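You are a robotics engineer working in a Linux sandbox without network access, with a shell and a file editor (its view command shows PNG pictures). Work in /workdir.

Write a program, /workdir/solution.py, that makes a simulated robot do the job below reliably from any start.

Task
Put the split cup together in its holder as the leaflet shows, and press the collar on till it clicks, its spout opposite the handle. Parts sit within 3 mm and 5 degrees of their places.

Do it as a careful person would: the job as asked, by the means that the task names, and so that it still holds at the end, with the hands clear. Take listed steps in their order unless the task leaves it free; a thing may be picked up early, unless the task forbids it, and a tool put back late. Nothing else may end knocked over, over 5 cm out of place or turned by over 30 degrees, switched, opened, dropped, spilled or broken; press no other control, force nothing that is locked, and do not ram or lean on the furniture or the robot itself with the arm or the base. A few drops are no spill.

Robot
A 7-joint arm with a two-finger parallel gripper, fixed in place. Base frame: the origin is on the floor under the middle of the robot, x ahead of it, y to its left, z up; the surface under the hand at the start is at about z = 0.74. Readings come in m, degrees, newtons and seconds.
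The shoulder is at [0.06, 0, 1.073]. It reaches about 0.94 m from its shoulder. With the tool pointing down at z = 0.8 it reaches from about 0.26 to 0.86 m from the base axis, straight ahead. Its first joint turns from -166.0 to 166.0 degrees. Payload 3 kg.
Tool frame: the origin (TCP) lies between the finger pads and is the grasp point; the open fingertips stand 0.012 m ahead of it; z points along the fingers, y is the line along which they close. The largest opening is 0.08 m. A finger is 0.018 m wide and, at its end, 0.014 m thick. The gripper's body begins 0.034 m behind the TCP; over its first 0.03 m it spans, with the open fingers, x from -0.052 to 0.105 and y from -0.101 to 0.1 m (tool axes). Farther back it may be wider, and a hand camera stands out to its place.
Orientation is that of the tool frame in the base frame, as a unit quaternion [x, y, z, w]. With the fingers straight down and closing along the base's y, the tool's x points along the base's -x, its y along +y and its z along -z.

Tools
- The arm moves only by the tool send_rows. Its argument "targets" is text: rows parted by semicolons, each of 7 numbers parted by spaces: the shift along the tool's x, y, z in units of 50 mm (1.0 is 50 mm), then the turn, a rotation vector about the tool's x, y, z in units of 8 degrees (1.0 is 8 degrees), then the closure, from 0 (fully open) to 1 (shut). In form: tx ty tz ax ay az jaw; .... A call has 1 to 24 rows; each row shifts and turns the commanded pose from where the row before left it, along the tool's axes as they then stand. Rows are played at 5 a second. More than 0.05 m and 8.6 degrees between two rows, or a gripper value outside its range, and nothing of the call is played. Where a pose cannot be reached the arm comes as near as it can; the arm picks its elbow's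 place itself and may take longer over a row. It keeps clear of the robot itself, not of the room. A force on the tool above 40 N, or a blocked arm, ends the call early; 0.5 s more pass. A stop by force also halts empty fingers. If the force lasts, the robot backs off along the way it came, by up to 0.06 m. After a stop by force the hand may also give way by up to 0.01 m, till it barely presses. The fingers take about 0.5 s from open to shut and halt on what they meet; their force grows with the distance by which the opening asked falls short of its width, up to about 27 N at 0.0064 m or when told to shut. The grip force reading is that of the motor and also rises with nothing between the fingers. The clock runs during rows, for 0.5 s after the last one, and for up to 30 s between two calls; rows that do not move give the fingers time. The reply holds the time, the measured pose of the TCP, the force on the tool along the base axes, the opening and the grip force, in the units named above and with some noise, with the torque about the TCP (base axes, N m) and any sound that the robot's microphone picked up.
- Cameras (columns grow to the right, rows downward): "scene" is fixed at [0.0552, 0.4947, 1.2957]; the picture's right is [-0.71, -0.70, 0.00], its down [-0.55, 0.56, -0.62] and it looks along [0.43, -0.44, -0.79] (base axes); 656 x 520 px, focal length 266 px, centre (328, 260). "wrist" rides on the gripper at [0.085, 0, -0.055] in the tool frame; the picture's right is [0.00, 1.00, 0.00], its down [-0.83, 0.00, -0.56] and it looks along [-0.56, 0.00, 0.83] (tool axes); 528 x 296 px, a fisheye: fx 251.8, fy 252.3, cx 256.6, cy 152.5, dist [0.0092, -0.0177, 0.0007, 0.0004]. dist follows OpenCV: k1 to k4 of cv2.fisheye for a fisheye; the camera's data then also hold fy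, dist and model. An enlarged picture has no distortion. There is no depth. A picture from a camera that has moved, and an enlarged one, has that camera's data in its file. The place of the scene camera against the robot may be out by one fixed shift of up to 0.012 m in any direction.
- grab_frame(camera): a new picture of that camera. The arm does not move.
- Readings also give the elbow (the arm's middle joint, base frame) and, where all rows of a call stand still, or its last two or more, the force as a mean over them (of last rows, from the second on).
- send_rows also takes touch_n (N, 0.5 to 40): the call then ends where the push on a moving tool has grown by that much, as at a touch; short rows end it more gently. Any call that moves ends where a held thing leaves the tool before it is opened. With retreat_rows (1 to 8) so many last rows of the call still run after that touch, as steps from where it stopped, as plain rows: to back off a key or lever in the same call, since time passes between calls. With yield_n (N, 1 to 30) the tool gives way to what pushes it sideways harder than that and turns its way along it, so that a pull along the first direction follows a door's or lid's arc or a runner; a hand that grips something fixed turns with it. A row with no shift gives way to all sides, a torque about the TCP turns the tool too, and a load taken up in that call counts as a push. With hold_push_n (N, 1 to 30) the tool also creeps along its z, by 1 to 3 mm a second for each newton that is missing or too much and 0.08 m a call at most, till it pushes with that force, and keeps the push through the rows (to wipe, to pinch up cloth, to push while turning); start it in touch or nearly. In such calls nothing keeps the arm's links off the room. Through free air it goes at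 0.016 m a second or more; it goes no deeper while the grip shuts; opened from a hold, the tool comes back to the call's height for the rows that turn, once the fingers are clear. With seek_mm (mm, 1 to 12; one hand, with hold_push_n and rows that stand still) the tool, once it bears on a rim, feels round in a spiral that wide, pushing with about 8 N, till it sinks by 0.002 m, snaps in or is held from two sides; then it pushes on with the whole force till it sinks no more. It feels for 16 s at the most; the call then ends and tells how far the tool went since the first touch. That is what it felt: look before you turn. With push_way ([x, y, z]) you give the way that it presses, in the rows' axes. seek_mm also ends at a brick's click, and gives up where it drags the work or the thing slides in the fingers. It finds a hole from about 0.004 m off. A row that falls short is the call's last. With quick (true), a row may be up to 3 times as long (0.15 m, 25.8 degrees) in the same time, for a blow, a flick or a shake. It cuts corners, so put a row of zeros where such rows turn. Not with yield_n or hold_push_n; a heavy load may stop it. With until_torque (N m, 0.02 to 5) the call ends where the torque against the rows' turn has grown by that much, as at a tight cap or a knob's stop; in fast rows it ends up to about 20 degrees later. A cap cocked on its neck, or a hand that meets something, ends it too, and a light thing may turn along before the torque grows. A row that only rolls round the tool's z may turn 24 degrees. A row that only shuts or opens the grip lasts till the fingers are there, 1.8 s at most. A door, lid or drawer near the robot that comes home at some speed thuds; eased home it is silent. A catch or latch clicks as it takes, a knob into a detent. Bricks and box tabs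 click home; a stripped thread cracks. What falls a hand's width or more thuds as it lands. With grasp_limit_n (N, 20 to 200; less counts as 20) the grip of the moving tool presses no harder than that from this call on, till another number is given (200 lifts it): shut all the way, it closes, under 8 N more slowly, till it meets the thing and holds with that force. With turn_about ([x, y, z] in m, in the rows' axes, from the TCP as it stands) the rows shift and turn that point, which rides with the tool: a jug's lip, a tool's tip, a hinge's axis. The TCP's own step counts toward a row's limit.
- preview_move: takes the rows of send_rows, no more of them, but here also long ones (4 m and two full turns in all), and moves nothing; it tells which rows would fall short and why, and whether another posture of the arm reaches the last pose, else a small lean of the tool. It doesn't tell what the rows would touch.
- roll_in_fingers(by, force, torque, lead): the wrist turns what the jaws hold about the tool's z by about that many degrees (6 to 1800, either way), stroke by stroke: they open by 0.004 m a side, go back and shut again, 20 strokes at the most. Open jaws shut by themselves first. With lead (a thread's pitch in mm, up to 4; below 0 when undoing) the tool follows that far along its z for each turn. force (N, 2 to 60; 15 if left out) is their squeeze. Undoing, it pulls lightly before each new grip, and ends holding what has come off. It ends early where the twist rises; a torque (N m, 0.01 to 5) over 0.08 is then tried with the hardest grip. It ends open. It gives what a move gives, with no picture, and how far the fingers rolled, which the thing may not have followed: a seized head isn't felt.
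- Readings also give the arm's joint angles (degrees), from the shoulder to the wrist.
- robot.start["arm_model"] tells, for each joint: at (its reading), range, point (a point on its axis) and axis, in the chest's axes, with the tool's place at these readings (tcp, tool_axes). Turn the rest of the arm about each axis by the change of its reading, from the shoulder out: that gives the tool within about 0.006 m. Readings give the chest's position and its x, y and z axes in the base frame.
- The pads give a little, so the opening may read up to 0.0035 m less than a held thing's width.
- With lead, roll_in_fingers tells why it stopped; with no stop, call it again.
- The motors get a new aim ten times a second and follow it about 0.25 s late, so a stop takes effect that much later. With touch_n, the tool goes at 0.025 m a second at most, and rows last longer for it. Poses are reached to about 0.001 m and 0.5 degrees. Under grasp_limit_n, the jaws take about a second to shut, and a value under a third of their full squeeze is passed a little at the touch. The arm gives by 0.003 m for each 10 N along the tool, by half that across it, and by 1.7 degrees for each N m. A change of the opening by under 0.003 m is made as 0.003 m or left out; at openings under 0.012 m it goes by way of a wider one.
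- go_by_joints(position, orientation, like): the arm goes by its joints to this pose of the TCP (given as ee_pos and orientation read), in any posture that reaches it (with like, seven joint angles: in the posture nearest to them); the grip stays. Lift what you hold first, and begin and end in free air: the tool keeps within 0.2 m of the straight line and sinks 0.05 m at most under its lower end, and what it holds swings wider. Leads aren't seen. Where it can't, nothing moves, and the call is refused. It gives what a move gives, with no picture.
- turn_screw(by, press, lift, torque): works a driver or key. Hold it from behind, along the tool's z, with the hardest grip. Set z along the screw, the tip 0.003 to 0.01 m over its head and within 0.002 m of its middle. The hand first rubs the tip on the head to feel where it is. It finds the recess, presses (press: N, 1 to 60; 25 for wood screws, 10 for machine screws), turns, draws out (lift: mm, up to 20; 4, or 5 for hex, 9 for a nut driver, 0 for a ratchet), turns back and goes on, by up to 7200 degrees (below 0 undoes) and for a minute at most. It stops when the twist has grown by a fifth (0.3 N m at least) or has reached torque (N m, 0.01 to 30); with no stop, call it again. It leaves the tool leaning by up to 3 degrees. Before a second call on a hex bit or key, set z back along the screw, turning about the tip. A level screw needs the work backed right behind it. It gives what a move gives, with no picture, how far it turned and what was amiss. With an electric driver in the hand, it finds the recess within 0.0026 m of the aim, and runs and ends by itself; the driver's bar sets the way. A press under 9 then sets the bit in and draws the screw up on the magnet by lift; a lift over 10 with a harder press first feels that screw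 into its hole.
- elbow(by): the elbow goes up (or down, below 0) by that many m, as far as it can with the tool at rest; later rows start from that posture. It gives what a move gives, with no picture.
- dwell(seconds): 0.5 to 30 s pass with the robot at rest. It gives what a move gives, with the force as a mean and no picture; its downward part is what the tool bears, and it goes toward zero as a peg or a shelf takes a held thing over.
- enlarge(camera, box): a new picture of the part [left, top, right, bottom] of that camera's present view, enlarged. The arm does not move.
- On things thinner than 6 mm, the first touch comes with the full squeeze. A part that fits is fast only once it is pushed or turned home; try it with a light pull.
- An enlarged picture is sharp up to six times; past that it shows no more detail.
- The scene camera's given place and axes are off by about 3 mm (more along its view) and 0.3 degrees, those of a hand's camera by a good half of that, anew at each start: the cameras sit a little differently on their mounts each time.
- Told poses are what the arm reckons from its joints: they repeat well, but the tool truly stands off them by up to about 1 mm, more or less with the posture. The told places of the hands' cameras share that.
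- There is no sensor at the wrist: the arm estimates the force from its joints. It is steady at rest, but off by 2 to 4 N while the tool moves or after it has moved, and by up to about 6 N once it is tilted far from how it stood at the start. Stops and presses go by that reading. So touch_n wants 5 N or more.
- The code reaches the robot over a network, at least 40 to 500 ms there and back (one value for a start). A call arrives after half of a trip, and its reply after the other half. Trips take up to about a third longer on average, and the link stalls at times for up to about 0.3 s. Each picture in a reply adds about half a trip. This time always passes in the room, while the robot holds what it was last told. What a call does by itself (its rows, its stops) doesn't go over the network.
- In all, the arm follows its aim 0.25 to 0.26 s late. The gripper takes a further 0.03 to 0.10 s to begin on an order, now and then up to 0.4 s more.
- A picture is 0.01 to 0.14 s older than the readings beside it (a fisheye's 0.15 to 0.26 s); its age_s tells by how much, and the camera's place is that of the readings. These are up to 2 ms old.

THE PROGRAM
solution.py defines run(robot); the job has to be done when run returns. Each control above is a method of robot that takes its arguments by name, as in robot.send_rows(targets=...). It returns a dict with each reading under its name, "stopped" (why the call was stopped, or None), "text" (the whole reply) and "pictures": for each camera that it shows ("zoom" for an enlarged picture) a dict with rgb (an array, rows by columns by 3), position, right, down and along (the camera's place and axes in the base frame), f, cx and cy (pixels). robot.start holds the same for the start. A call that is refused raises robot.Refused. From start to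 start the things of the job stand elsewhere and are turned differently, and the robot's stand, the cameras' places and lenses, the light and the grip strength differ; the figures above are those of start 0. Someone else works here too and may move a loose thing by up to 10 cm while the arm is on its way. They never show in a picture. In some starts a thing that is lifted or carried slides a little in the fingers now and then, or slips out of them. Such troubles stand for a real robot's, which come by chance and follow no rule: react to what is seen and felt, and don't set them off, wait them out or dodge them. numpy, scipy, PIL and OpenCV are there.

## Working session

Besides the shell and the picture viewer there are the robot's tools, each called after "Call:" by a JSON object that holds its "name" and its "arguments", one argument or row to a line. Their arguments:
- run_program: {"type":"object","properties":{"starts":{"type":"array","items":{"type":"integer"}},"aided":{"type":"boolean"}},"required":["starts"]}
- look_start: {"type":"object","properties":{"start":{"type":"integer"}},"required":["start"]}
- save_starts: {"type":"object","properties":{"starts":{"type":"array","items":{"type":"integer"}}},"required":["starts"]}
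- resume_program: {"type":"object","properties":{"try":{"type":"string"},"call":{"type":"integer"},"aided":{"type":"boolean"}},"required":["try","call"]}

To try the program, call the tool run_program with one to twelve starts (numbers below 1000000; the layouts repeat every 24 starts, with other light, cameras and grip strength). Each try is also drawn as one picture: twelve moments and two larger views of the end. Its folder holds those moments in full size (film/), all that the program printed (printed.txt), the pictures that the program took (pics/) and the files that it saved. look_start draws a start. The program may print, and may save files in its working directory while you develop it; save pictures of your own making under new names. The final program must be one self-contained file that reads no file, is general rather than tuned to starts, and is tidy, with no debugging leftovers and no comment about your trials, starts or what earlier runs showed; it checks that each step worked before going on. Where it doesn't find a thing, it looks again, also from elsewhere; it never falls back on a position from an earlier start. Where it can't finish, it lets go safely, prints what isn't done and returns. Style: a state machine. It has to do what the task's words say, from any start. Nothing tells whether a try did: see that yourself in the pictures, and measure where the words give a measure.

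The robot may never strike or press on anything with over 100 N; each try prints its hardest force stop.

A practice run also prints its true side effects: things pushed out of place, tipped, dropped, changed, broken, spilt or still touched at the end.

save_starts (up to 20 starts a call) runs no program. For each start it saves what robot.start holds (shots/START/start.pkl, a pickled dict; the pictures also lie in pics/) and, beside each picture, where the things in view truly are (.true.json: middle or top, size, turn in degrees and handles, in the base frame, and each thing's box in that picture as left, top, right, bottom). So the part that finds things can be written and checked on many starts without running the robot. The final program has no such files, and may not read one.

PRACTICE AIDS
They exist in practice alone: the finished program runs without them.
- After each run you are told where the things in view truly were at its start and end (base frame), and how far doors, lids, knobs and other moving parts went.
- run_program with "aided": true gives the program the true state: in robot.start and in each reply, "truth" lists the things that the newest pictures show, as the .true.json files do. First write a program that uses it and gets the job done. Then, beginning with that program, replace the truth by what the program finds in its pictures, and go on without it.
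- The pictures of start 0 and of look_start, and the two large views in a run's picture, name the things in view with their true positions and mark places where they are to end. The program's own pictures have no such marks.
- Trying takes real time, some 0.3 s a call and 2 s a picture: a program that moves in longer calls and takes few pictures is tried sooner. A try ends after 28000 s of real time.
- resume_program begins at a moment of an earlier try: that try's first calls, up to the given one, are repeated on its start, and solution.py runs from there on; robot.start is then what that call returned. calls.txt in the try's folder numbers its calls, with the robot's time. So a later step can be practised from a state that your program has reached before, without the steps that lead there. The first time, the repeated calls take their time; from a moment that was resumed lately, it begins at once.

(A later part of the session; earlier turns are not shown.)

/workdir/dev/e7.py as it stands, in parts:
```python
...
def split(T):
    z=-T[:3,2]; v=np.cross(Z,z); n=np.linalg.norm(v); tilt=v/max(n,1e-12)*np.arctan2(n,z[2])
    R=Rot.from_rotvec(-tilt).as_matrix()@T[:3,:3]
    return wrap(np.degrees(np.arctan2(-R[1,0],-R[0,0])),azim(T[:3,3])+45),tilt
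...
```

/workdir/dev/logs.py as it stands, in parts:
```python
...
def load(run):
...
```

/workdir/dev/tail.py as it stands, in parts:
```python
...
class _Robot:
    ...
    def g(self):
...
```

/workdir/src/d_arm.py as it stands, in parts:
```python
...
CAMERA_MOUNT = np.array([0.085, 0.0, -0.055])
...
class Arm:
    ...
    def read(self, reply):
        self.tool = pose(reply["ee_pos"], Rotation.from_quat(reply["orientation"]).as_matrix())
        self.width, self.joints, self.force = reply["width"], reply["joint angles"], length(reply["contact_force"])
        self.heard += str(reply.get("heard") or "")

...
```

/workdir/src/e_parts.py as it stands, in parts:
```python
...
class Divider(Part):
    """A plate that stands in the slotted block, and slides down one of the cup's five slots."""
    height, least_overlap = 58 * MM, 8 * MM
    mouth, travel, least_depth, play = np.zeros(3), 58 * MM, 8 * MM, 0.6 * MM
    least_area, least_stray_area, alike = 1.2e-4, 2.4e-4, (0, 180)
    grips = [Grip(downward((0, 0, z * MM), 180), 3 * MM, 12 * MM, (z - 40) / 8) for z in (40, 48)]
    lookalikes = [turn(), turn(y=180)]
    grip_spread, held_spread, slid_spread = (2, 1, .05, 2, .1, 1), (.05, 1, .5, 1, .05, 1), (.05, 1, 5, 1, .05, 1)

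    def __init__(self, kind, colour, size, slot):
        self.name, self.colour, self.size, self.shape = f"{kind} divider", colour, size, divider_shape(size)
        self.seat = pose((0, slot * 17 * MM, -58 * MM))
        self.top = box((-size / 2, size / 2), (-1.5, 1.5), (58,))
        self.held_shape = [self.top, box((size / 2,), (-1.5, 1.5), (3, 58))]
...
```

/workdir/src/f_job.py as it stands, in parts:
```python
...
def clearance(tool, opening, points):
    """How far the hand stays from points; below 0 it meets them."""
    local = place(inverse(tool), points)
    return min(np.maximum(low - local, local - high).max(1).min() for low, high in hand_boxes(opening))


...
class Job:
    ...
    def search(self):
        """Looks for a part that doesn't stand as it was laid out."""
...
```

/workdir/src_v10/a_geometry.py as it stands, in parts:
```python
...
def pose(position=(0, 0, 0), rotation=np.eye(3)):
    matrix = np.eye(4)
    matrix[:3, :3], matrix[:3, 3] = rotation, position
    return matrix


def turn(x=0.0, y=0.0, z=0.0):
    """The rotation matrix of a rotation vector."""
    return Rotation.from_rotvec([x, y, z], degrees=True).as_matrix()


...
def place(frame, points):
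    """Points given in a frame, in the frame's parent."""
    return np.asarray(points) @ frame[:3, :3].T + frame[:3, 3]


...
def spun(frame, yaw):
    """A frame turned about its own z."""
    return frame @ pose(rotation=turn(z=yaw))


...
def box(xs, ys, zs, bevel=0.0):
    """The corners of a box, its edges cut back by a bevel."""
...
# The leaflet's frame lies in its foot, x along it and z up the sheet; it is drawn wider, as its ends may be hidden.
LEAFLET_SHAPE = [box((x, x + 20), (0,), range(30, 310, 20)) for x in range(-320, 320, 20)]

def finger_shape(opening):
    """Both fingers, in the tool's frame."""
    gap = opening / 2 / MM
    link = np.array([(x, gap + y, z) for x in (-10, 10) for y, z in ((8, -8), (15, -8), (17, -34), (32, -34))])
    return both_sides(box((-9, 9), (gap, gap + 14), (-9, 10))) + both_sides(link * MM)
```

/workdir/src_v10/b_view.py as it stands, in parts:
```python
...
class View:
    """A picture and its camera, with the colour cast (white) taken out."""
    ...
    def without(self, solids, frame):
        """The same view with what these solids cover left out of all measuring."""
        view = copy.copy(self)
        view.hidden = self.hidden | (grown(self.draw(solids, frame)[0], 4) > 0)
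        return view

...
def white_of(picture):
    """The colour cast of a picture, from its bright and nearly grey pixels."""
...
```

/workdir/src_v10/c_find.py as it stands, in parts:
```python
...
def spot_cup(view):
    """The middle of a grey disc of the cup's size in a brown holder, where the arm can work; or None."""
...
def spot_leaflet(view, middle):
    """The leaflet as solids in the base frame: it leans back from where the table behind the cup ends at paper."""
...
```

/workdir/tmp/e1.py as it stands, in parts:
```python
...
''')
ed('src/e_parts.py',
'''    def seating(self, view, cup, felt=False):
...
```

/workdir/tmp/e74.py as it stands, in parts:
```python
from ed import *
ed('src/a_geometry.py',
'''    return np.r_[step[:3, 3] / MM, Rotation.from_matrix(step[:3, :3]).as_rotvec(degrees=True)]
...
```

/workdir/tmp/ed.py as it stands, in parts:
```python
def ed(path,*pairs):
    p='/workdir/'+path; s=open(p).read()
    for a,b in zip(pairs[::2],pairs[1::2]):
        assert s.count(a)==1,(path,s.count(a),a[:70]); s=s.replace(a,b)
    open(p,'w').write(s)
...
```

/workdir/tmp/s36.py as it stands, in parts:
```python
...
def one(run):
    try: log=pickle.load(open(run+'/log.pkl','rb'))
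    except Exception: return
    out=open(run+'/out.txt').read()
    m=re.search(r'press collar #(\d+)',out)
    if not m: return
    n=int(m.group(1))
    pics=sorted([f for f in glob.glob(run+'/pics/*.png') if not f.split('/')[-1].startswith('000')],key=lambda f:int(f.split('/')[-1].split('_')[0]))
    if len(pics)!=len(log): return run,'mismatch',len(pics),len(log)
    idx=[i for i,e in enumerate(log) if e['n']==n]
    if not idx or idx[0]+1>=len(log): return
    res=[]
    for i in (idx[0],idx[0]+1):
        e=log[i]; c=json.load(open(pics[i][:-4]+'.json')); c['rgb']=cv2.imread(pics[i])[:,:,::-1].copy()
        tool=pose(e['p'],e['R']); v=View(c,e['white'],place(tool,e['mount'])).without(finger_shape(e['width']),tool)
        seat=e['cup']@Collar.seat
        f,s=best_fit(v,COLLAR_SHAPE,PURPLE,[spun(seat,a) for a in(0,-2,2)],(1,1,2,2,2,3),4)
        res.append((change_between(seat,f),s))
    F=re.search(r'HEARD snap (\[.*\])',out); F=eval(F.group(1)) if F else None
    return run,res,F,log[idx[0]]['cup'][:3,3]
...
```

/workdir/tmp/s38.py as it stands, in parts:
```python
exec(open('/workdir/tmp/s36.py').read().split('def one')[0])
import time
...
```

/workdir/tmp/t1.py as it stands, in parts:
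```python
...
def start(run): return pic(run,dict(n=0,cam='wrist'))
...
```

```bash
cd /workdir; cat > tmp/s39.py <<'E'
import glob,re,collections
for L in (1,3,4,9,15):
    out=[]
    for f in sorted(glob.glob('runs/*_start*/out.txt')):
        b=int(f[5:8]); s=int(re.search(r'start(\d+)',f).group(1))
        if s%24!=L or b<40: continue
        t=open(f).read(); m=re.search(r'approach long.*?lift long',t,re.S)
        if not m: continue
        seg=m.group(0)
        out.append('%d/%d:%s'%(b,s,' '.join(re.findall(r'grip (\[.*?\] \S+) lean (\S+)',seg)[-1]).replace('[0.0, 0.0, ','').replace('.0','')+' b%d'%seg.count('back_off')))
    print(L,out)
E
python3 tmp/s39.py
```

```text
1 ['40/1:40] 180 2.6 b0', '42/1:40] 180 3 b0', '44/1:40] 180 2.5 b0', '45/1:40] 180 2.5 b0', '46/1:40] 180 2.5 b0', '48/145:40] 180 2 b0', '60/169:40] 180 2 b0', '61/313:40] 180 2.2 b0', '74/1:40] 180 2.2 b0', '79/25:40] 180 2.5 b0', '82/49:40] 180 2.2 b0', '83/73:40] 180 2.3 b0', '86/409:40] 180 2.2 b0', '92/433:40] 180 2 b0', '100/457:40] 180 2 b0', '105/457:48] 180 1.8 b0']
3 ['40/3:40] 180 0.2 b0', '43/3:40] 180 0 b0', '44/3:40] 180 0 b0', '46/3:40] 180 0 b0', '48/147:40] 180 0 b0', '55/3:40] 180 0 b0', '57/3:40] 180 0 b0', '60/171:40] 180 0 b0', '76/27:40] 180 0 b0', '82/51:40] 180 0 b0', '92/10299:40] 180 0 b0', '98/435:40] 180 0 b0', '100/459:40] 180 0 b0', '105/459:48] 180 0 b0']
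4 ['40/4:48] 180 0.1 b2', '41/4:40] 180 2.6 b1', '42/4:40] 180 0 b0', '44/4:40] 180 0 b1', '48/148:40] 180 0 b0', '60/172:48] 180 0 b2', '61/316:40] 180 0 b1', '74/4:40] 180 0 b1', '79/28:48] 180 0 b2', '83/52:40] 180 0 b1', '98/436:40] 180 0 b1', '100/460:48] 180 0 b2', '105/436:40] 180 0 b1', '105/460:48] 180 0 b2']
9 ['44/9:40] 180 0 b0', '46/9:40] 180 0 b0', '47/9:40] 180 0 b0', '48/153:40] 180 0 b0', '60/177:40] 180 0 b0', '76/33:40] 180 0 b0', '79/33:40] 180 0 b0', '82/57:40] 180 0 b0', '98/441:40] 180 0 b0', '100/465:40] 180 0 b0', '105/441:48] 180 0 b0']
15 ['54/15:40] 180 0 b0', '59/159:40] 180 0 b0', '63/15:40] 180 0 b0', '74/15:40] 180 0 b0', '79/39:40] 180 0 b0', '83/63:40] 180 0 b0', '86/423:40] 180 0 b0', '99/447:40] 180 0 b0', '105/447:48] 180 0 b0', '105/471:40] 180 0 b0']
```

```bash
cd /workdir; cat > tmp/s40.py <<'E'
exec(open('/workdir/tmp/s36.py').read().split('def one')[0])
def pic(p):
    c=json.load(open(p[:-4]+'.json')); c['rgb']=cv2.imread(p)[:,:,::-1].copy(); return c
for run in sorted(glob.glob('runs/*_start*')):
    if int(run[5:8])<60 or int(run.split('start')[1])%24!=4 or not os.path.exists(run+'/log.pkl'): continue
    log=pickle.load(open(run+'/log.pkl','rb'))
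    pics=sorted([f for f in glob.glob(run+'/pics/*.png') if not f.split('/')[-1].startswith('000')],key=lambda f:int(f.split('/')[-1].split('_')[0]))
    idx=[i for i,e in enumerate(log) if e['tag'].startswith('survey')]
    if not idx: continue
    e=log[idx[-1]]; c=pic(pics[idx[-1]]); tool=pose(e['p'],e['R']); v=View(c,white_of(c),place(tool,CAMERA_MOUNT)).without(finger_shape(e['width']),tool)
    sp=spot_cup(v); o=[]
    for step in (20,5):
        LEAFLET_SHAPE=[box((x, x + 20), (0,), range(30, 310, step)) for x in range(-320, 320, 20)]
        L=np.vstack(spot_leaflet(v,sp)); stand=pose((0.024,0.79,0.746),turn(z=1))
        o.append([round(1000*clearance(spun(stand,y)@g.pose,g.opening,L),1) for y in (0,180) for g in Divider.grips])
    print(run[5:],str(o).replace('np.float64',''))
E
python3 tmp/s40.py
```

```text
060_start172 [[(-4.9), (-4.9), (-4.5), (-4.5)], [(-7.0), (-4.9), (-7.0), (-4.5)]]
061_start316 [[(-3.3), (-3.3), (-0.7), (-0.7)], [(-5.6), (-3.3), (-5.6), (-2.9)]]
074_start4 [[(-5.2), (-5.2), (-4.1), (-4.1)], [(-6.6), (-5.2), (-6.6), (-4.1)]]
079_start28 [[(-6.1), (-6.1), (-5.3), (-5.3)], [(-7.8), (-6.1), (-7.8), (-5.3)]]
083_start52 [[(-2.1), (-2.1), (0.4), (0.4)], [(-6.6), (-2.9), (-4.5), (-2.1)]]
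098_start436 [[(-5.4), (-5.4), (-2.7), (-2.7)], [(-7.9), (-5.4), (-6.6), (-2.9)]]
100_start460 [[(-3.5), (-3.5), (-0.8), (-0.8)], [(-5.8), (-3.5), (-5.8), (-2.9)]]
105_start436 [[(-5.2), (-5.2), (-2.6), (-2.6)], [(-7.7), (-5.2), (-6.6), (-2.9)]]
105_start460 [[(-3.9), (-3.9), (-1.2), (-1.2)], [(-6.2), (-3.9), (-6.2), (-2.9)]]
```

```bash
cd /workdir/tmp; cat > e2.py <<'E'
from ed import ed
ed('src/a_geometry.py','range(30, 310, 20)) for x','range(30, 300, 5)) for x')
ed('src/e_parts.py','(z - 40) / 8) for z in (40, 48)]','(z - 40) / 16) for z in (40, 48)]')
E
python3 e2.py; cd ..; dev/build.sh
```

```text
1862 solution.py
```

Call:
{"name": "run_program", "arguments": {
  "starts": [474,475,476,477,478,479,480,481,482,483,484,508]
}}

```text
start 474: the program ran to its end; ended at 335 s after 197 calls; force stops 0; side effects: none; picture: runs/110_start474/film.png
truly, at the start (base frame, m): short divider middle [0.429, 0.51, 0.775], turned -15.0 degrees; medium divider middle [0.404, 0.417, 0.775], turned -15.0 degrees; long divider middle [0.437, 0.541, 0.775], turned -15.0 degrees; medium divider middle [0.42, 0.479, 0.775], turned -15.0 degrees; short divider middle [0.412, 0.448, 0.775], turned -15.0 degrees; slide-in handle middle [0.501, 0.218, 0.756], turned 145.0 degrees; spout collar middle [0.728, 0.251, 0.752], turned -94.0 degrees; slotted block middle [0.42, 0.479, 0.751], turned -15.0 degrees; split cup body middle [0.598, 0.373, 0.777], turned -45.0 degrees; pouring strainer middle [0.2, 0.546, 0.757], turned -45.0 degrees; drip tray middle [0.323, 0.67, 0.747], turned -45.0 degrees
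truly, at the end (base frame, m): short divider middle [0.62, 0.401, 0.779], turned 134.0 degrees; medium divider middle [0.608, 0.388, 0.779], turned 134.0 degrees; long divider middle [0.595, 0.377, 0.779], turned 134.0 degrees; medium divider middle [0.584, 0.365, 0.779], turned 134.0 degrees; short divider middle [0.572, 0.353, 0.779], turned 134.0 degrees; slide-in handle middle [0.649, 0.321, 0.782], turned -46.0 degrees; spout collar middle [0.593, 0.379, 0.812], turned -46.0 degrees; split cup body middle [0.599, 0.373, 0.777], turned -46.0 degrees; slotted block middle [0.421, 0.479, 0.751], turned -15.0 degrees; split cup leaflet middle [0.807, 0.531, 0.873], turned -39.0 degrees
Done: the dividers and the handle are in their seats, and the collar has clicked. END t335 calls 197

start 475: the program ran to its end; ended at 555 s after 287 calls; force stops 0; side effects: none; picture: runs/110_start475/film.png
truly, at the start (base frame, m): short divider middle [0.435, 0.555, 0.775], turned -34.0 degrees; medium divider middle [0.382, 0.475, 0.775], turned -34.0 degrees; long divider middle [0.452, 0.582, 0.775], turned -34.0 degrees; medium divider middle [0.417, 0.528, 0.775], turned -34.0 degrees; short divider middle [0.399, 0.502, 0.775], turned -34.0 degrees; slide-in handle middle [0.528, 0.128, 0.756], turned -60.0 degrees; spout collar middle [0.672, 0.242, 0.752], turned 77.0 degrees; pouring strainer middle [0.129, 0.546, 0.757], turned -45.0 degrees; drip tray middle [0.253, 0.67, 0.747], turned -45.0 degrees; slotted block middle [0.417, 0.528, 0.751], turned -34.0 degrees
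truly, at the end (base frame, m): short divider middle [0.548, 0.401, 0.779], turned 136.0 degrees; medium divider middle [0.537, 0.389, 0.779], turned 135.0 degrees; long divider middle [0.525, 0.377, 0.779], turned 135.0 degrees; medium divider middle [0.513, 0.365, 0.779], turned 135.0 degrees; short divider middle [0.501, 0.353, 0.779], turned 135.0 degrees; slide-in handle middle [0.58, 0.322, 0.782], turned -45.0 degrees; spout collar middle [0.522, 0.379, 0.812], turned -45.0 degrees; split cup body middle [0.528, 0.374, 0.777], turned -45.0 degrees; slotted block middle [0.417, 0.528, 0.751], turned -33.0 degrees; split cup leaflet middle [0.721, 0.597, 0.873], turned -41.0 degrees
Done: the dividers and the handle are in their seats, and the collar has clicked. END t554 calls 287

start 476: the program ran to its end; ended at 353 s after 222 calls; force stops 0; side effects: none; picture: runs/110_start476/film.png
truly, at the start (base frame, m): short divider middle [-0.006, 0.709, 0.775], turned 6.0 degrees; medium divider middle [0.005, 0.613, 0.775], turned 6.0 degrees; long divider middle [-0.01, 0.741, 0.775], turned 6.0 degrees; medium divider middle [-0.003, 0.677, 0.775], turned 6.0 degrees; short divider middle [0.001, 0.645, 0.775], turned 6.0 degrees; slide-in handle middle [0.183, 0.516, 0.756], turned 23.0 degrees; spout collar middle [0.323, 0.69, 0.752], turned 166.0 degrees; split cup body middle [0.159, 0.687, 0.777], turned 0.0 degrees; slotted block middle [-0.003, 0.677, 0.751], turned 6.0 degrees
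truly, at the end (base frame, m): short divider middle [0.155, 0.721, 0.779], turned -180.0 degrees; medium divider middle [0.155, 0.704, 0.779], turned -180.0 degrees; long divider middle [0.154, 0.688, 0.779], turned -179.0 degrees; medium divider middle [0.156, 0.671, 0.779], turned -179.0 degrees; short divider middle [0.156, 0.653, 0.779], turned -179.0 degrees; slide-in handle middle [0.231, 0.688, 0.782], turned 1.0 degrees; spout collar middle [0.151, 0.687, 0.812], turned 1.0 degrees; split cup body middle [0.159, 0.687, 0.777], turned 1.0 degrees; slotted block middle [-0.002, 0.677, 0.751], turned 6.0 degrees; split cup leaflet middle [0.172, 0.963, 0.873], turned 14.0 degrees
Done: the dividers and the handle are in their seats, and the collar has clicked. END t353 calls 222

start 477: the program ran to its end; ended at 394 s after 208 calls; force stops 0; side effects: none; picture: runs/110_start477/film.png
truly, at the start (base frame, m): short divider middle [0.403, 0.579, 0.775], turned -43.0 degrees; medium divider middle [0.337, 0.51, 0.775], turned -43.0 degrees; long divider middle [0.425, 0.603, 0.775], turned -43.0 degrees; medium divider middle [0.381, 0.556, 0.775], turned -43.0 degrees; short divider middle [0.359, 0.533, 0.775], turned -43.0 degrees; slide-in handle middle [0.375, 0.36, 0.756], turned -123.0 degrees; spout collar middle [0.66, 0.295, 0.752], turned -150.0 degrees
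truly, at the end (base frame, m): short divider middle [0.514, 0.436, 0.779], turned -45.0 degrees; medium divider middle [0.501, 0.424, 0.779], turned -45.0 degrees; long divider middle [0.49, 0.412, 0.779], turned -46.0 degrees; medium divider middle [0.478, 0.4, 0.779], turned -46.0 degrees; short divider middle [0.466, 0.388, 0.779], turned -46.0 degrees; slide-in handle middle [0.544, 0.357, 0.782], turned -46.0 degrees; spout collar middle [0.487, 0.415, 0.812], turned -45.0 degrees; split cup body middle [0.493, 0.409, 0.777], turned -46.0 degrees; slotted block middle [0.382, 0.557, 0.751], turned -44.0 degrees; split cup leaflet middle [0.675, 0.604, 0.873], turned -53.0 degrees
Done: the dividers and the handle are in their seats, and the collar has clicked. END t394 calls 208

start 478: the program ran to its end; ended at 793 s after 356 calls; force stops 0; side effects: none; picture: runs/110_start478/film.png
truly, at the start (base frame, m): short divider middle [0.382, 0.447, 0.775], turned -21.0 degrees; medium divider middle [0.348, 0.357, 0.775], turned -21.0 degrees; long divider middle [0.394, 0.477, 0.775], turned -21.0 degrees; medium divider middle [0.371, 0.417, 0.775], turned -21.0 degrees; short divider middle [0.36, 0.387, 0.775], turned -21.0 degrees; slide-in handle middle [0.468, 0.21, 0.756], turned -5.0 degrees; spout collar middle [0.633, 0.244, 0.752], turned 60.0 degrees; slotted block middle [0.371, 0.417, 0.751], turned -21.0 degrees; split cup body middle [0.528, 0.373, 0.777], turned -45.0 degrees
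truly, at the end (base frame, m): short divider middle [0.5, 0.354, 0.779], turned 134.0 degrees; medium divider middle [0.537, 0.388, 0.779], turned 134.0 degrees; long divider middle [0.525, 0.376, 0.779], turned 134.0 degrees; medium divider middle [0.513, 0.364, 0.779], turned 134.0 degrees; short divider middle [0.55, 0.4, 0.779], turned 134.0 degrees; slide-in handle middle [0.578, 0.321, 0.782], turned -46.0 degrees; spout collar middle [0.522, 0.379, 0.812], turned -46.0 degrees; split cup body middle [0.528, 0.373, 0.777], turned -46.0 degrees; slotted block middle [0.371, 0.417, 0.751], turned -21.0 degrees; split cup leaflet middle [0.744, 0.549, 0.873], turned -31.0 degrees
Done: the dividers and the handle are in their seats, and the collar has clicked. END t793 calls 356

start 479: the program ran to its end; ended at 326 s after 200 calls; force stops 0; side effects: none; picture: runs/110_start479/film.png
truly, at the start (base frame, m): short divider middle [0.019, 0.709, 0.775], turned 29.0 degrees; medium divider middle [0.065, 0.624, 0.775], turned 29.0 degrees; long divider middle [0.004, 0.737, 0.775], turned 29.0 degrees; medium divider middle [0.034, 0.681, 0.775], turned 29.0 degrees; short divider middle [0.05, 0.653, 0.775], turned 29.0 degrees; slide-in handle middle [0.393, 0.503, 0.756], turned -64.0 degrees; spout collar middle [0.376, 0.697, 0.752], turned -161.0 degrees; pouring strainer middle [-0.195, 0.477, 0.757], turned 0.0 degrees; drip tray middle [-0.195, 0.652, 0.747], turned 0.0 degrees; slotted block middle [0.034, 0.681, 0.751], turned 29.0 degrees; small white canvas middle [-0.415, 0.547, 0.748], turned 0.0 degrees; split cup body middle [0.209, 0.637, 0.777], turned 0.0 degrees
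truly, at the end (base frame, m): short divider middle [0.204, 0.672, 0.779], turned -179.0 degrees; medium divider middle [0.206, 0.654, 0.779], turned -179.0 degrees; long divider middle [0.205, 0.638, 0.779], turned -179.0 degrees; medium divider middle [0.206, 0.62, 0.779], turned -179.0 degrees; short divider middle [0.206, 0.604, 0.779], turned -179.0 degrees; slide-in handle middle [0.281, 0.639, 0.782], turned 1.0 degrees; spout collar middle [0.201, 0.638, 0.812], turned 0.0 degrees; split cup body middle [0.209, 0.638, 0.777], turned 1.0 degrees; slotted block middle [0.035, 0.68, 0.751], turned 29.0 degrees; split cup leaflet middle [0.184, 0.934, 0.873], turned -5.0 degrees
Done: the dividers and the handle are in their seats, and the collar has clicked. END t326 calls 200

start 480: the program ran to its end; ended at 397 s after 221 calls; force stops 0; side effects: none; picture: runs/110_start480/film.png
truly, at the start (base frame, m): short divider middle [0.355, 0.499, 0.775], turned -53.0 degrees; medium divider middle [0.279, 0.44, 0.775], turned -53.0 degrees; long divider middle [0.381, 0.518, 0.775], turned -53.0 degrees; medium divider middle [0.33, 0.479, 0.775], turned -53.0 degrees; short divider middle [0.305, 0.46, 0.775], turned -53.0 degrees; slide-in handle middle [0.503, 0.244, 0.756], turned -30.0 degrees; spout collar middle [0.593, 0.287, 0.752], turned -47.0 degrees; split cup body middle [0.457, 0.373, 0.777], turned -45.0 degrees; slotted block middle [0.33, 0.479, 0.751], turned -53.0 degrees; split cup leaflet middle [0.648, 0.547, 0.873], turned -39.0 degrees; drip tray middle [0.182, 0.67, 0.747], turned -45.0 degrees
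truly, at the end (base frame, m): short divider middle [0.431, 0.352, 0.779], turned -44.0 degrees; medium divider middle [0.467, 0.389, 0.779], turned -44.0 degrees; long divider middle [0.454, 0.377, 0.779], turned -44.0 degrees; medium divider middle [0.443, 0.364, 0.779], turned -44.0 degrees; short divider middle [0.478, 0.401, 0.779], turned -44.0 degrees; slide-in handle middle [0.51, 0.323, 0.782], turned -44.0 degrees; spout collar middle [0.452, 0.379, 0.812], turned -44.0 degrees; split cup body middle [0.458, 0.374, 0.777], turned -44.0 degrees; slotted block middle [0.331, 0.479, 0.751], turned -52.0 degrees; split cup leaflet middle [0.648, 0.547, 0.873], turned -39.0 degrees
Done: the dividers and the handle are in their seats, and the collar has clicked. END t397 calls 221

start 481: the program ran to its end; ended at 554 s after 259 calls; force stops 1, the hardest at 40 N; side effects: none; picture: runs/110_start481/film.png
truly, at the start (base frame, m): short divider middle [0.018, 0.774, 0.775], turned -9.0 degrees; medium divider middle [0.003, 0.679, 0.775], turned -9.0 degrees; long divider middle [0.023, 0.805, 0.775], turned -9.0 degrees; medium divider middle [0.013, 0.742, 0.775], turned -9.0 degrees; short divider middle [0.008, 0.711, 0.775], turned -9.0 degrees; slide-in handle middle [0.329, 0.603, 0.756], turned 172.0 degrees; spout collar middle [0.383, 0.771, 0.752], turned -176.0 degrees
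truly, at the end (base frame, m): short divider middle [0.206, 0.753, 0.779], turned 1.0 degrees; medium divider middle [0.205, 0.805, 0.779], turned 1.0 degrees; long divider middle [0.206, 0.788, 0.779], turned -179.0 degrees; medium divider middle [0.206, 0.77, 0.779], turned 1.0 degrees; short divider middle [0.206, 0.821, 0.779], turned 1.0 degrees; slide-in handle middle [0.282, 0.789, 0.782], turned 1.0 degrees; spout collar middle [0.201, 0.787, 0.812], turned 1.0 degrees; split cup body middle [0.21, 0.788, 0.777], turned 1.0 degrees; split cup leaflet middle [0.215, 1.03, 0.873], turned 15.0 degrees; slotted block middle [0.013, 0.744, 0.751], turned -9.0 degrees
Done: the dividers and the handle are in their seats, and the collar has clicked. END t554 calls 259

start 482: the program ran to its end; ended at 336 s after 194 calls; force stops 0; side effects: none; picture: runs/110_start482/film.png
truly, at the start (base frame, m): short divider middle [0.521, 0.583, 0.775], turned -17.0 degrees; medium divider middle [0.492, 0.491, 0.775], turned -17.0 degrees; long divider middle [0.53, 0.613, 0.775], turned -17.0 degrees; medium divider middle [0.511, 0.552, 0.775], turned -17.0 degrees; short divider middle [0.502, 0.522, 0.775], turned -17.0 degrees; slide-in handle middle [0.617, 0.28, 0.756], turned 173.0 degrees; spout collar middle [0.788, 0.325, 0.752], turned -160.0 degrees
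truly, at the end (base frame, m): short divider middle [0.643, 0.423, 0.779], turned 135.0 degrees; medium divider middle [0.679, 0.459, 0.779], turned 135.0 degrees; long divider middle [0.667, 0.448, 0.779], turned 135.0 degrees; medium divider middle [0.655, 0.435, 0.779], turned 135.0 degrees; short divider middle [0.689, 0.472, 0.779], turned 135.0 degrees; slide-in handle middle [0.721, 0.393, 0.782], turned -45.0 degrees; spout collar middle [0.664, 0.45, 0.812], turned -43.0 degrees; split cup body middle [0.669, 0.444, 0.777], turned -45.0 degrees; slotted block middle [0.511, 0.552, 0.751], turned -18.0 degrees; split cup leaflet middle [0.852, 0.645, 0.873], turned -62.0 degrees
Done: the dividers and the handle are in their seats, and the collar has clicked. END t336 calls 194

start 483: the program ran to its end; ended at 1143 s after 542 calls; force stops 0; side effects: none; picture: runs/110_start483/film.png
truly, at the start (base frame, m): short divider middle [0.44, 0.585, 0.775], turned -22.0 degrees; medium divider middle [0.403, 0.497, 0.775], turned -22.0 degrees; long divider middle [0.452, 0.615, 0.775], turned -22.0 degrees; medium divider middle [0.428, 0.556, 0.775], turned -22.0 degrees; short divider middle [0.415, 0.526, 0.775], turned -22.0 degrees; slide-in handle middle [0.516, 0.192, 0.756], turned -122.0 degrees; spout collar middle [0.707, 0.307, 0.752], turned -117.0 degrees; split cup body middle [0.563, 0.409, 0.777], turned -45.0 degrees; slotted block middle [0.428, 0.556, 0.751], turned -22.0 degrees; pouring strainer middle [0.164, 0.581, 0.757], turned -45.0 degrees; drip tray middle [0.288, 0.705, 0.747], turned -45.0 degrees; split cup leaflet middle [0.713, 0.599, 0.873], turned -41.0 degrees
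truly, at the end (base frame, m): short divider middle [0.584, 0.436, 0.779], turned 135.0 degrees; medium divider middle [0.572, 0.424, 0.779], turned 135.0 degrees; long divider middle [0.561, 0.412, 0.779], turned -45.0 degrees; medium divider middle [0.548, 0.4, 0.779], turned -45.0 degrees; short divider middle [0.536, 0.388, 0.779], turned 135.0 degrees; slide-in handle middle [0.615, 0.358, 0.782], turned -45.0 degrees; spout collar middle [0.557, 0.415, 0.812], turned -45.0 degrees; split cup body middle [0.563, 0.409, 0.777], turned -45.0 degrees; split cup leaflet middle [0.719, 0.603, 0.873], turned -42.0 degrees; slotted block middle [0.38, 0.564, 0.751], turned -35.0 degrees
Done: the dividers and the handle are in their seats, and the collar has clicked. END t1143 calls 542

start 484: the program ran to its end; ended at 631 s after 345 calls; force stops 0; side effects: none; picture: runs/110_start484/film.png
truly, at the start (base frame, m): short divider middle [0.025, 0.758, 0.775], turned 1.0 degrees; medium divider middle [0.026, 0.662, 0.775], turned 1.0 degrees; long divider middle [0.024, 0.79, 0.775], turned 1.0 degrees; medium divider middle [0.025, 0.726, 0.775], turned 1.0 degrees; short divider middle [0.025, 0.694, 0.775], turned 1.0 degrees; slide-in handle middle [0.106, 0.517, 0.756], turned -70.0 degrees; spout collar middle [0.227, 0.536, 0.752], turned -2.0 degrees
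truly, at the end (base frame, m): short divider middle [0.205, 0.722, 0.779], turned -179.0 degrees; medium divider middle [0.204, 0.705, 0.779], turned 1.0 degrees; long divider middle [0.205, 0.687, 0.779], turned -179.0 degrees; medium divider middle [0.206, 0.67, 0.779], turned -179.0 degrees; short divider middle [0.206, 0.654, 0.779], turned -179.0 degrees; slide-in handle middle [0.282, 0.689, 0.782], turned 1.0 degrees; spout collar middle [0.201, 0.687, 0.812], turned 2.0 degrees; split cup body middle [0.209, 0.688, 0.777], turned 1.0 degrees; slotted block middle [0.024, 0.725, 0.751], turned 0.0 degrees; split cup leaflet middle [0.19, 0.96, 0.873], turned 8.0 degrees
Done: the dividers and the handle are in their seats, and the collar has clicked. END t631 calls 345

start 508: the program ran to its end; ended at 380 s after 231 calls; force stops 0; side effects: none; picture: runs/110_start508/film.png
truly, at the start (base frame, m): short divider middle [0.024, 0.758, 0.775], turned 1.0 degrees; medium divider middle [0.026, 0.662, 0.775], turned 1.0 degrees; long divider middle [0.024, 0.79, 0.775], turned 1.0 degrees; medium divider middle [0.025, 0.726, 0.775], turned 1.0 degrees; short divider middle [0.025, 0.694, 0.775], turned 1.0 degrees; slide-in handle middle [0.106, 0.517, 0.756], turned -70.0 degrees; spout collar middle [0.226, 0.536, 0.752], turned -2.0 degrees
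truly, at the end (base frame, m): short divider middle [0.206, 0.722, 0.779], turned 179.0 degrees; medium divider middle [0.205, 0.705, 0.779], turned 179.0 degrees; long divider middle [0.204, 0.688, 0.779], turned -1.0 degrees; medium divider middle [0.205, 0.671, 0.779], turned 179.0 degrees; short divider middle [0.204, 0.654, 0.779], turned 179.0 degrees; slide-in handle middle [0.282, 0.687, 0.782], turned -1.0 degrees; spout collar middle [0.201, 0.688, 0.812], turned -2.0 degrees; split cup body middle [0.209, 0.688, 0.777], turned -1.0 degrees; slotted block middle [0.025, 0.727, 0.751], turned 1.0 degrees; split cup leaflet middle [0.19, 0.959, 0.873], turned 8.0 degrees
Done: the dividers and the handle are in their seats, and the collar has clicked. END t380 calls 231
```

```bash
cd /workdir; python3 dev/sum.py 110; python3 tmp/s32.py 110
```

```text
474 OK t335  | lon/pinch#21 sup 0.48
475 OK t554  lon:sG.faglAR.f?ZDf?ZDf?ZDf?ZD?ZVSCUlAI. | lon/align#26 HEARD thud [0.4, 1.6, 0.4] | lon/align#26 STOP stopped in row 16: the held thing left the tool; the commanded po | lon/salvage#155 touch [0.4, -0.0, -3.8] [-0.3, 0.5, -1.0]
476 OK t353  han:fagbfaaglAI.
477 OK t394  lon:sG.faaglAI.
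478 OK t793  han:faglAR.f?ZVS?ZVSR.f?ZVS?ZVS?ZVS?ZVS?aglAI. | han/align#143 HEARD thud [-0.1, 0.2, 1.0] | han/align#143 STOP stopped in row 4: the held thing left the tool; the commanded pos | han/set_down#185 HEARD thud [0.2, 0.0, 0.3] | han/set_down#185 STOP stopped in row 2: the held thing left the tool; the commanded pos | han/salvage#269 touch [-0.2, 0.8, -4.6] [-0.8, 1.3, 1.2]
479 OK t326 
480 OK t397  col:faglR.f?aglAI.KP. | med/lift#73 slid -13.1 | col/lift#173 STOP stopped in row 5: the held thing left the tool; the commanded pos
481 OK t554  lon:sG.faglAIR. han:faglAI.H. col:fa?ZVSR.f?ZVS?aglAI.KP. | lon/insert#30 STOP stopped in row 10: the held thing left the tool; the commanded po | col/salvage#174 touch [0.2, -1.2, -3.9] [1.6, -0.1, 2.5] | col/set_down#180 STOP stopped in row 1: the force on the tool passed its limit at 40 N  | col/salvage#197 touch [0.1, -0.9, -3.9] [0.1, -0.5, 1.5]
482 OK t336  sho:faglAIR.faglAI. | sho/insert#98 STOP stopped in row 10: the held thing left the tool; the commanded po
483 OK t1143 med:faglAI.faglAR.f?ZDf?ZDf?ZD?ZVbf?ZD?ZVbf?ZD?ZVbf?ZD?ZVbf?ZD?ZVbf?ZD?ZVbf?ZD?ZVSCUlAI. han:faglAIAI. col:faglR.f?aglR.f?aglAI.KP. | med/align#76 STOP stopped in row 15: the held thing left the tool; the commanded po | med/salvage#175 touch [0.2, 0.0, -26.0] [0.1, -3.2, 2.1] | med/salvage#209 touch [0.1, -0.4, -26.1] [-1.0, -2.4, 3.5] | med/salvage#242 touch [0.5, 0.7, -25.9] [-1.1, -1.3, 0.6] | med/salvage#277 touch [0.4, -0.4, -26.1] [0.0, -1.4, 1.7] | med/salvage#312 touch [0.1, -0.4, -26.0] [-1.4, -1.9, 2.5] | med/salvage#348 touch [0.1, -0.5, -26.0] [-1.6, -2.4, 1.2] | med/salvage#382 touch [-0.3, -0.1, -4.5] [-1.8, -1.2, 0.7]
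484 OK t631  lon:sG.faagbfagbfaglBf?faaglAI. med:faglAR.f?ZDfaglAI.f?ZDf?ZDf?ZD?ZVSCUlAI. | lon/grasp#21 touch [0.2, 1.0, -8.3] [-0.4, 1.6, 2.1] | lon/grasp#31 touch [0.2, -0.2, -9.8] [1.0, 0.0, 1.4] | lon/lift#45 slid -20.1 | med/align#108 STOP stopped in row 15: the held thing left the tool; the commanded po | med/salvage#239 touch [-0.5, -0.1, -3.8] [0.4, 0.2, 2.4]
508 OK t380  lon:sG.fagbfagbfaglAI. | lon/grasp#19 touch [0.0, 0.5, -9.8] [-0.4, 0.4, -0.2] | lon/grasp#29 touch [-0.2, 0.3, -12.5] [0.3, 1.1, -0.8]
12 12
runs/110_start475 layout 19 (5, 0) (19, -4)
```

```bash
cd /workdir; awk '/align medium divider #76/,/scoop/' runs/110_start483/out.txt | grep -v '^back_off\|^find' | cut -c1-150; cat dev/sheet.py
```

```text
align medium divider #76 t117
   STOP stopped in row 15: the held thing left the tool; the commanded pose is now the measured one [0.5057, 0.455, 0.8833] [-0.7, -0.1, -0.2]
recover medium divider #77 t121
inspect medium divider #77 t121
   cup [560.5, 411.6] -44.95 mount [-0.6, 0.8, 2.3]
search medium divider #79 t123 Q [-6.4, 38.2, 48.4, 107.1, -36.0, 51.4, -75.6]
   sight t90 n180 [482.0, 492.0, 741.0] 71.0 0.89
size_up medium divider #87 t139 Q [-7.7, 49.2, 64.9, 104.9, -51.5, 61.3, -71.3]
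   plan [-20.0, 10.0, 29.0] w 0.058 tilt 0.0 goal [578.0, 412.0, 810.0]
drag medium divider #88 t139 Q [-7.7, 49.2, 64.9, 104.9, -51.5, 61.3, -71.3]
   sight t2 n92 [438.0, 582.0, 783.0] 157.0 0.92
approach short divider #91 t158
   sight t0 n90 [440.0, 586.0, 776.0] -22.0 0.83
   grip [0.0, 0.0, 40.0] 180.0 lean 0.0
grasp short divider #93 t161
pinch short divider #95 t168
   hold [0.3, 0.0, 0.3, 0.0, -0.2, -0.0] w 0.0026 sup 0.6 ov 30.3
lift short divider #97 t169
   hold [0.3, -0.0, 0.6, -0.0, -0.2, 0.0] w 0.0026 sup 0.96 ov 30.6
align short divider #100 t172
   hold [0.3, -0.0, 1.1, -0.0, -0.2, 0.0] w 0.0026 sup 0.9 ov 31.1
insert short divider #103 t178
   mouth [-0.1, 0.3, 2.7]  [-0.2, -0.0, 0.0]
   mouth [-0.2, 0.3, -24.7]  [-0.2, -0.0, 0.0]
inspect short divider #109 t189
   cup [560.1, 411.9] -44.95 mount [-0.6, 0.8, 2.3]
search medium divider #112 t191
   sight t90 n180 [482.0, 492.0, 741.0] 71.0 0.89
size_up medium divider #120 t207 Q [3.6, 36.9, 48.8, 106.4, -34.8, 53.0, -79.8]
   plan [-47.0, 5.0, 29.0] w 0.058 tilt 29.0 goal [577.0, 412.0, 810.0]
drag medium divider #121 t207 Q [3.6, 36.9, 48.8, 106.4, -34.8, 53.0, -79.8]
   sight t1 n89 [415.0, 526.0, 783.0] 158.0 0.9
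approach short divider #123 t222
   sight t0 n90 [416.0, 526.0, 775.0] 158.0 0.83
   grip [0.0, 0.0, 40.0] 180.0 lean 0.0
grasp short divider #125 t225
pinch short divider #127 t232
   hold [0.1, -0.0, 0.4, 0.0, 0.1, 0.0] w 0.0026 sup 0.78 ov 30.4
lift short divider #129 t233
   hold [0.1, -0.0, 0.6, -0.0, 0.1, -0.0] w 0.0026 sup 0.94 ov 30.6
align short divider #132 t236
   hold [0.1, -0.0, 1.0, -0.0, 0.1, 0.0] w 0.0026 sup 0.86 ov 31.0
insert short divider #135 t242 Q [-13.3, 43.6, 57.9, 110.3, -46.7, 53.3, -67.2]
   mouth [0.4, 0.6, 2.8]  [0.3, 0.1, 0.3]
   mouth [0.6, -0.5, 2.5]  [-0.0, -0.4, -0.2]
   mouth [-0.5, -0.2, 2.6]  [-0.3, 0.3, -0.2]
   mouth [0.2, 0.2, -25.8]  [0.3, 0.1, 0.2]
inspect short divider #145 t257 Q [-11.5, 45.7, 55.4, 110.0, -48.9, 51.4, -66.0]
   cup [560.3, 411.9] -44.92 mount [-0.6, 0.8, 2.3]
search medium divider #148 t259 Q [-13.4, 45.0, 57.9, 106.0, -45.8, 56.5, -69.9]
   sight t90 n180 [482.0, 493.0, 741.0] 71.0 0.87
size_up medium divider #156 t275 Q [-96.9, -32.1, 140.6, 107.4, 26.1, 49.5, -118.1]
   plan [-20.0, 10.0, 29.0] w 0.058 tilt 0.0 goal [577.0, 412.0, 810.0]
drag medium divider #157 t275 Q [-96.9, -32.1, 140.6, 107.4, 26.1, 49.5, -118.1]
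search medium divider #164 t308 Q [-86.3, -63.5, 119.8, 85.0, 58.2, 66.2, 62.7]
   sight t91 n179 [521.0, 560.0, 741.0] 71.0 0.92
size_up medium divider #174 t328
   plan [20.0, 10.0, 29.0] w 0.058 tilt 0.0 goal [577.0, 412.0, 810.0]
salvage medium divider #175 t328
   touch [0.2, 0.0, -26.0] [0.1, -3.2, 2.1]
search medium divider #182 t348
   sight t90 n180 [522.0, 560.0, 741.0] 71.0 0.93
size_up medium divider #192 t368 Q [11.8, 49.9, 48.9, 86.1, -40.6, 62.7, -80.2]
   plan [0.0, 10.0, 29.0] w 0.058 tilt 0.0 goal [577.0, 412.0, 810.0]
drag medium divider #193 t368 Q [11.8, 49.9, 48.9, 86.1, -40.6, 62.7, -80.2]
   touch [-0.6, 0.2, -3.3] [-0.8, -1.5, 0.8]
   OFF [0.4, 0.3, 3.1, 0.0, -0.0, -0.0] [28.6, 53.2, 31.2, 77.0, -29.5, 57.9, 5.3]
search medium divider #199 t398
   sight t90 n1 [528.0, 580.0, 741.0] -110.0 0.86
size_up medium divider #208 t414 Q [12.3, 55.7, 53.3, 79.8, -46.0, 67.0, -79.2]
   plan [20.0, 10.0, 29.0] w 0.058 tilt 0.0 goal [577.0, 412.0, 810.0]
salvage medium divider #209 t414 Q [12.3, 55.7, 53.3, 79.8, -46.0, 67.0, -79.2]
   touch [0.1, -0.4, -26.1] [-1.0, -2.4, 3.5]
search medium divider #216 t434
   sight t88 n2 [529.0, 580.0, 740.0] -109.0 0.89
size_up medium divider #225 t449 Q [9.7, 59.3, 58.9, 79.1, -51.8, 70.0, -77.4]
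   plan [20.0, 10.0, 29.0] w 0.058 tilt 0.0 goal [577.0, 412.0, 810.0]
drag medium divider #226 t449 Q [9.7, 59.3, 58.9, 79.1, -51.8, 70.0, -77.4]
   touch [-0.9, 0.5, -3.3] [-1.5, 0.7, 1.9]
   OFF [1.7, -0.7, 3.0, -0.1, 0.2, -0.0] [19.5, 54.5, 43.2, 83.0, -40.7, 58.8, 11.9]
search medium divider #232 t479
   sight t90 n0 [521.0, 562.0, 741.0] -109.0 0.94
size_up medium divider #241 t495 Q [4.8, 59.9, 63.2, 84.0, -54.7, 70.6, -74.9]
   plan [20.0, 10.0, 29.0] w 0.058 tilt 0.0 goal [577.0, 412.0, 810.0]
salvage medium divider #242 t495 Q [4.8, 59.9, 63.2, 84.0, -54.7, 70.6, -74.9]
   touch [0.5, 0.7, -25.9] [-1.1, -1.3, 0.6]
search medium divider #249 t515 Q [3.8, 71.1, 69.4, 83.5, -67.7, 72.8, -170.3]
   sight t91 n179 [521.0, 562.0, 740.0] 71.0 0.92
size_up medium divider #260 t539
   plan [0.0, 10.0, 29.0] w 0.058 tilt 0.0 goal [577.0, 412.0, 810.0]
drag medium divider #261 t539
   OFF [0.8, -0.3, 3.2, 0.0, 0.2, 0.0] [35.5, 45.9, 17.9, 84.7, -16.2, 51.9, -1.7]
search medium divider #267 t569
   sight t89 n1 [519.0, 544.0, 740.0] -109.0 0.91
size_up medium divider #276 t584
   plan [0.0, 10.0, 29.0] w 0.058 tilt 0.0 goal [577.0, 412.0, 810.0]
salvage medium divider #277 t584
   touch [0.4, -0.4, -26.1] [0.0, -1.4, 1.7]
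search medium divider #284 t605 Q [11.5, 58.9, 53.0, 83.7, -50.3, 62.9, -176.2]
   sight t90 n180 [518.0, 544.0, 740.0] 71.0 0.95
size_up medium divider #294 t625 Q [4.4, 53.7, 58.2, 88.9, -48.7, 65.8, -76.5]
   plan [0.0, 10.0, 29.0] w 0.058 tilt 0.0 goal [577.0, 412.0, 810.0]
drag medium divider #295 t625 Q [4.4, 53.7, 58.2, 88.9, -48.7, 65.8, -76.5]
   touch [-0.0, 0.1, -3.3] [-0.8, 0.4, 2.9]
   OFF [-0.1, -0.9, 3.2, 0.3, 0.0, -0.0] [27.6, 40.4, 26.1, 97.4, -22.8, 47.4, 103.7]
search medium divider #302 t658
   sight t90 n0 [508.0, 528.0, 740.0] -109.0 0.92
size_up medium divider #311 t674 Q [0.5, 52.1, 60.2, 94.4, -49.6, 64.1, -74.6]
   plan [-20.0, 10.0, 29.0] w 0.058 tilt 0.0 goal [577.0, 412.0, 810.0]
salvage medium divider #312 t674 Q [0.5, 52.1, 60.2, 94.4, -49.6, 64.1, -74.6]
   touch [0.1, -0.4, -26.0] [-1.4, -1.9, 2.5]
search medium divider #319 t694 Q [6.4, 66.6, 63.9, 83.2, -61.7, 69.3, -172.0]
   sight t89 n1 [507.0, 528.0, 741.0] -109.0 0.91
size_up medium divider #329 t714 Q [-100.1, -39.1, 141.6, 96.3, 28.6, 54.8, -118.7]
   plan [0.0, 10.0, 29.0] w 0.058 tilt 0.0 goal [577.0, 412.0, 810.0]
drag medium divider #330 t714 Q [-100.1, -39.1, 141.6, 96.3, 28.6, 54.8, -118.7]
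   touch [-0.5, 0.4, -3.7] [-0.5, -1.2, 3.5]
search medium divider #337 t747 Q [-64.5, -52.7, 114.6, 113.1, 59.5, 57.3, 59.9]
   sight t90 n0 [416.0, 490.0, 740.0] -121.0 0.9
size_up medium divider #347 t766
   plan [0.0, 10.0, 29.0] w 0.058 tilt 0.0 goal [577.0, 412.0, 810.0]
salvage medium divider #348 t766
   touch [0.1, -0.5, -26.0] [-1.6, -2.4, 1.2]
search medium divider #355 t786
   sight t90 n180 [416.0, 490.0, 741.0] 59.0 0.9
size_up medium divider #365 t805 Q [0.7, 32.2, 53.9, 115.8, -34.8, 49.4, -79.3]
   plan [20.0, 10.0, 29.0] w 0.058 tilt 0.0 goal [577.0, 412.0, 810.0]
drag medium divider #366 t805 Q [0.7, 32.2, 53.9, 115.8, -34.8, 49.4, -79.3]
   touch [-0.3, -0.0, -3.1] [-1.2, -0.9, 1.7]
search medium divider #372 t836
   sight t91 n1 [384.0, 399.0, 740.0] -121.0 0.93
size_up medium divider #381 t851 Q [-1.7, 12.5, 49.2, 134.9, -15.8, 38.0, -90.9]
   plan [0.0, 10.0, 29.0] w 0.058 tilt 0.0 goal [577.0, 412.0, 810.0]
salvage medium divider #382 t851 Q [-1.7, 12.5, 49.2, 134.9, -15.8, 38.0, -90.9]
   touch [-0.3, -0.1, -4.5] [-1.8, -1.2, 0.7]
set_down medium divider #388 t873
scoop medium divider #395 t888
import sys,glob,os
from PIL import Image, ImageDraw
run,lo,hi=sys.argv[1],int(sys.argv[2]),int(sys.argv[3]); W=int(sys.argv[4]) if len(sys.argv)>4 else 200; kind=sys.argv[5] if len(sys.argv)>5 else 'zoom'
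fs=sorted(glob.glob(f'runs/{run}/pics/*.png'))
sel=[f for f in fs if lo<=int(os.path.basename(f)[:3])<=hi and kind in f]
cols=1600//W; H=W if kind=='zoom' else W*9//16
im=Image.new('RGB',(cols*W,((len(sel)+cols-1)//cols)*H))
for i,f in enumerate(sel):
    a=Image.open(f).convert('RGB'); a.thumbnail((W,H)); im.paste(a,((i%cols)*W,(i//cols)*H))
    ImageDraw.Draw(im).text(((i%cols)*W+2,(i//cols)*H+2),os.path.basename(f)[:3],fill=(255,0,0))
im.save('tmp/sheet.png'); print(len(sel))
```

```bash
cd /workdir; sed -n 7,50p runs/110_start484/out.txt | cut -c1-120; sed -n 7,28p runs/110_start508/out.txt | cut -c1-120;  awk '/find collar/,/press/' runs/110_start481/out.txt | cut -c1-220 | head -30
```

```text
find long divider #15 t21
   sight t0 n90 [26.0, 797.0, 783.0] 165.0 0.58
approach long divider #17 t26
   sight t0 n90 [24.0, 790.0, 775.0] -179.0 0.6
   grip [0.0, 0.0, 48.0] 180.0 lean 0.0
approach long divider #19 t30
   sight t0 n90 [24.0, 789.0, 775.0] 1.0 0.83
   grip [0.0, 0.0, 48.0] 180.0 lean 0.0
grasp long divider #21 t33
   touch [0.2, 1.0, -8.3] [-0.4, 1.6, 2.1]
back_off long divider #23 t38
find long divider #26 t42
   sight t0 n90 [24.0, 788.0, 783.0] 178.0 0.56
approach long divider #29 t46
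   sight t0 n90 [22.0, 790.0, 775.0] -179.0 0.72
   grip [0.0, 0.0, 40.0] 180.0 lean 0.0
grasp long divider #31 t50
   touch [0.2, -0.2, -9.8] [1.0, 0.0, 1.4]
back_off long divider #33 t56
find long divider #36 t59
   sight t0 n90 [25.0, 786.0, 783.0] 178.0 0.56
approach long divider #39 t63
   sight t0 n90 [24.0, 790.0, 775.0] 1.0 0.76
   grip [0.0, 0.0, 48.0] 180.0 lean 0.0
grasp long divider #41 t68
pinch long divider #43 t73
   hold [-0.4, 0.0, -0.1, 0.0, 0.0, -0.0] w 0.0024 sup 0.81 ov 21.9
lift long divider #45 t75
   hold [-0.3, -0.0, -20.1, -0.0, 0.0, -0.0] w 0.0018 sup 0.89 ov 1.9
put_back long divider #48 t78
find long divider #55 t91
search long divider #55 t91
   sight t0 n90 [25.0, 789.0, 783.0] 1.0 0.69
find long divider #70 t120
   sight t0 n90 [27.0, 798.0, 783.0] 164.0 0.59
approach long divider #72 t123
   sight t0 n90 [24.0, 789.0, 775.0] -180.0 0.69
   grip [0.0, 0.0, 48.0] 180.0 lean 0.0
approach long divider #74 t126
   sight t0 n90 [24.0, 789.0, 775.0] 0.0 0.77
   grip [0.0, 0.0, 48.0] 180.0 lean 0.0
grasp long divider #77 t134
pinch long divider #79 t140
   hold [0.1, 0.0, -0.3, 0.0, -0.1, -0.0] w 0.0026 sup 0.69 ov 21.7
find long divider #15 t23
   sight t1 n91 [26.0, 788.0, 783.0] 179.0 0.57
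approach long divider #17 t27
   sight t0 n90 [24.0, 791.0, 776.0] -179.0 0.85
   grip [0.0, 0.0, 48.0] 180.0 lean 0.0
grasp long divider #19 t31
   touch [0.0, 0.5, -9.8] [-0.4, 0.4, -0.2]
back_off long divider #21 t37
find long divider #24 t40
   sight t1 n91 [26.0, 790.0, 783.0] 179.0 0.57
approach long divider #27 t45
   sight t0 n90 [24.0, 790.0, 775.0] 1.0 0.76
   grip [0.0, 0.0, 40.0] 180.0 lean 0.0
grasp long divider #29 t48
   touch [-0.2, 0.3, -12.5] [0.3, 1.1, -0.8]
back_off long divider #31 t55
find long divider #34 t58
   sight t1 n91 [27.0, 790.0, 783.0] 179.0 0.58
approach long divider #37 t63
   sight t0 n90 [25.0, 791.0, 775.0] 0.0 0.8
   grip [0.0, 0.0, 48.0] 180.0 lean 0.0
grasp long divider #39 t67
find collar #160 t289
   sight t0 n90 [384.0, 770.0, 752.0] -176.0 0.9
approach collar #162 t294
   sight t0 n90 [383.0, 771.0, 752.0] -176.0 0.96
   grip [-10.0, 54.0, 25.0] -170.0 lean 0.0
search collar #164 t298
   sight t0 n90 [383.0, 771.0, 752.0] 180.0 0.84
size_up collar #173 t319
   plan [19.0, 52.0, 25.0] w 0.003 tilt 0.0 goal [291.0, 631.0, 740.0]
salvage collar #174 t319
   touch [0.2, -1.2, -3.9] [1.6, -0.1, 2.5]
set_down collar #180 t354
   STOP stopped in row 1: the force on the tool passed its limit at 40 N (the readings are from after the stop); the commanded pose is now the measured one [0.2724, 0.5791, 0.7645] [0.6, -0.2, 3.0]
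recover collar #185 t368
inspect collar #186 t370
   cup [205.4, 787.3] 1.33 mount [-2.6, 1.1, 2.3]
find collar #188 t372
search collar #188 t372
   sight t0 n90 [295.0, 632.0, 752.0] -176.0 0.92
size_up collar #196 t391
   plan [36.0, 42.0, 25.0] w 0.003 tilt 0.0 goal [400.0, 672.0, 740.0]
salvage collar #197 t391
   touch [0.1, -0.9, -3.9] [0.1, -0.5, 1.5]
set_down collar #203 t424
search collar #210 t441
   sight t0 n90 [405.0, 672.0, 752.0] -175.0 0.91
approach collar #219 t459
   sight t0 n90 [404.0, 671.0, 752.0] -175.0 0.93
   grip [10.0, -54.0, 25.0] -170.0 lean 0.0
grasp collar #221 t480
```

```bash
cd /workdir; ls runs/110_start483/pics | grep wrist.png | tr '\n' ' '; python3 dev/sheet.py 110_start483 90 460 528 wrist
```

```text
000_wrist.png 003_wrist.png 006_wrist.png 007_wrist.png 021_wrist.png 051_wrist.png 082_wrist.png 099_wrist.png 112_wrist.png 138_wrist.png 149_wrist.png 179_wrist.png 200_wrist.png 220_wrist.png 238_wrist.png 257_wrist.png 274_wrist.png 295_wrist.png 312_wrist.png 331_wrist.png 350_wrist.png 369_wrist.png 388_wrist.png 407_wrist.png 424_wrist.png 477_wrist.png 520_wrist.png 534_wrist.png 552_wrist.png 18
```

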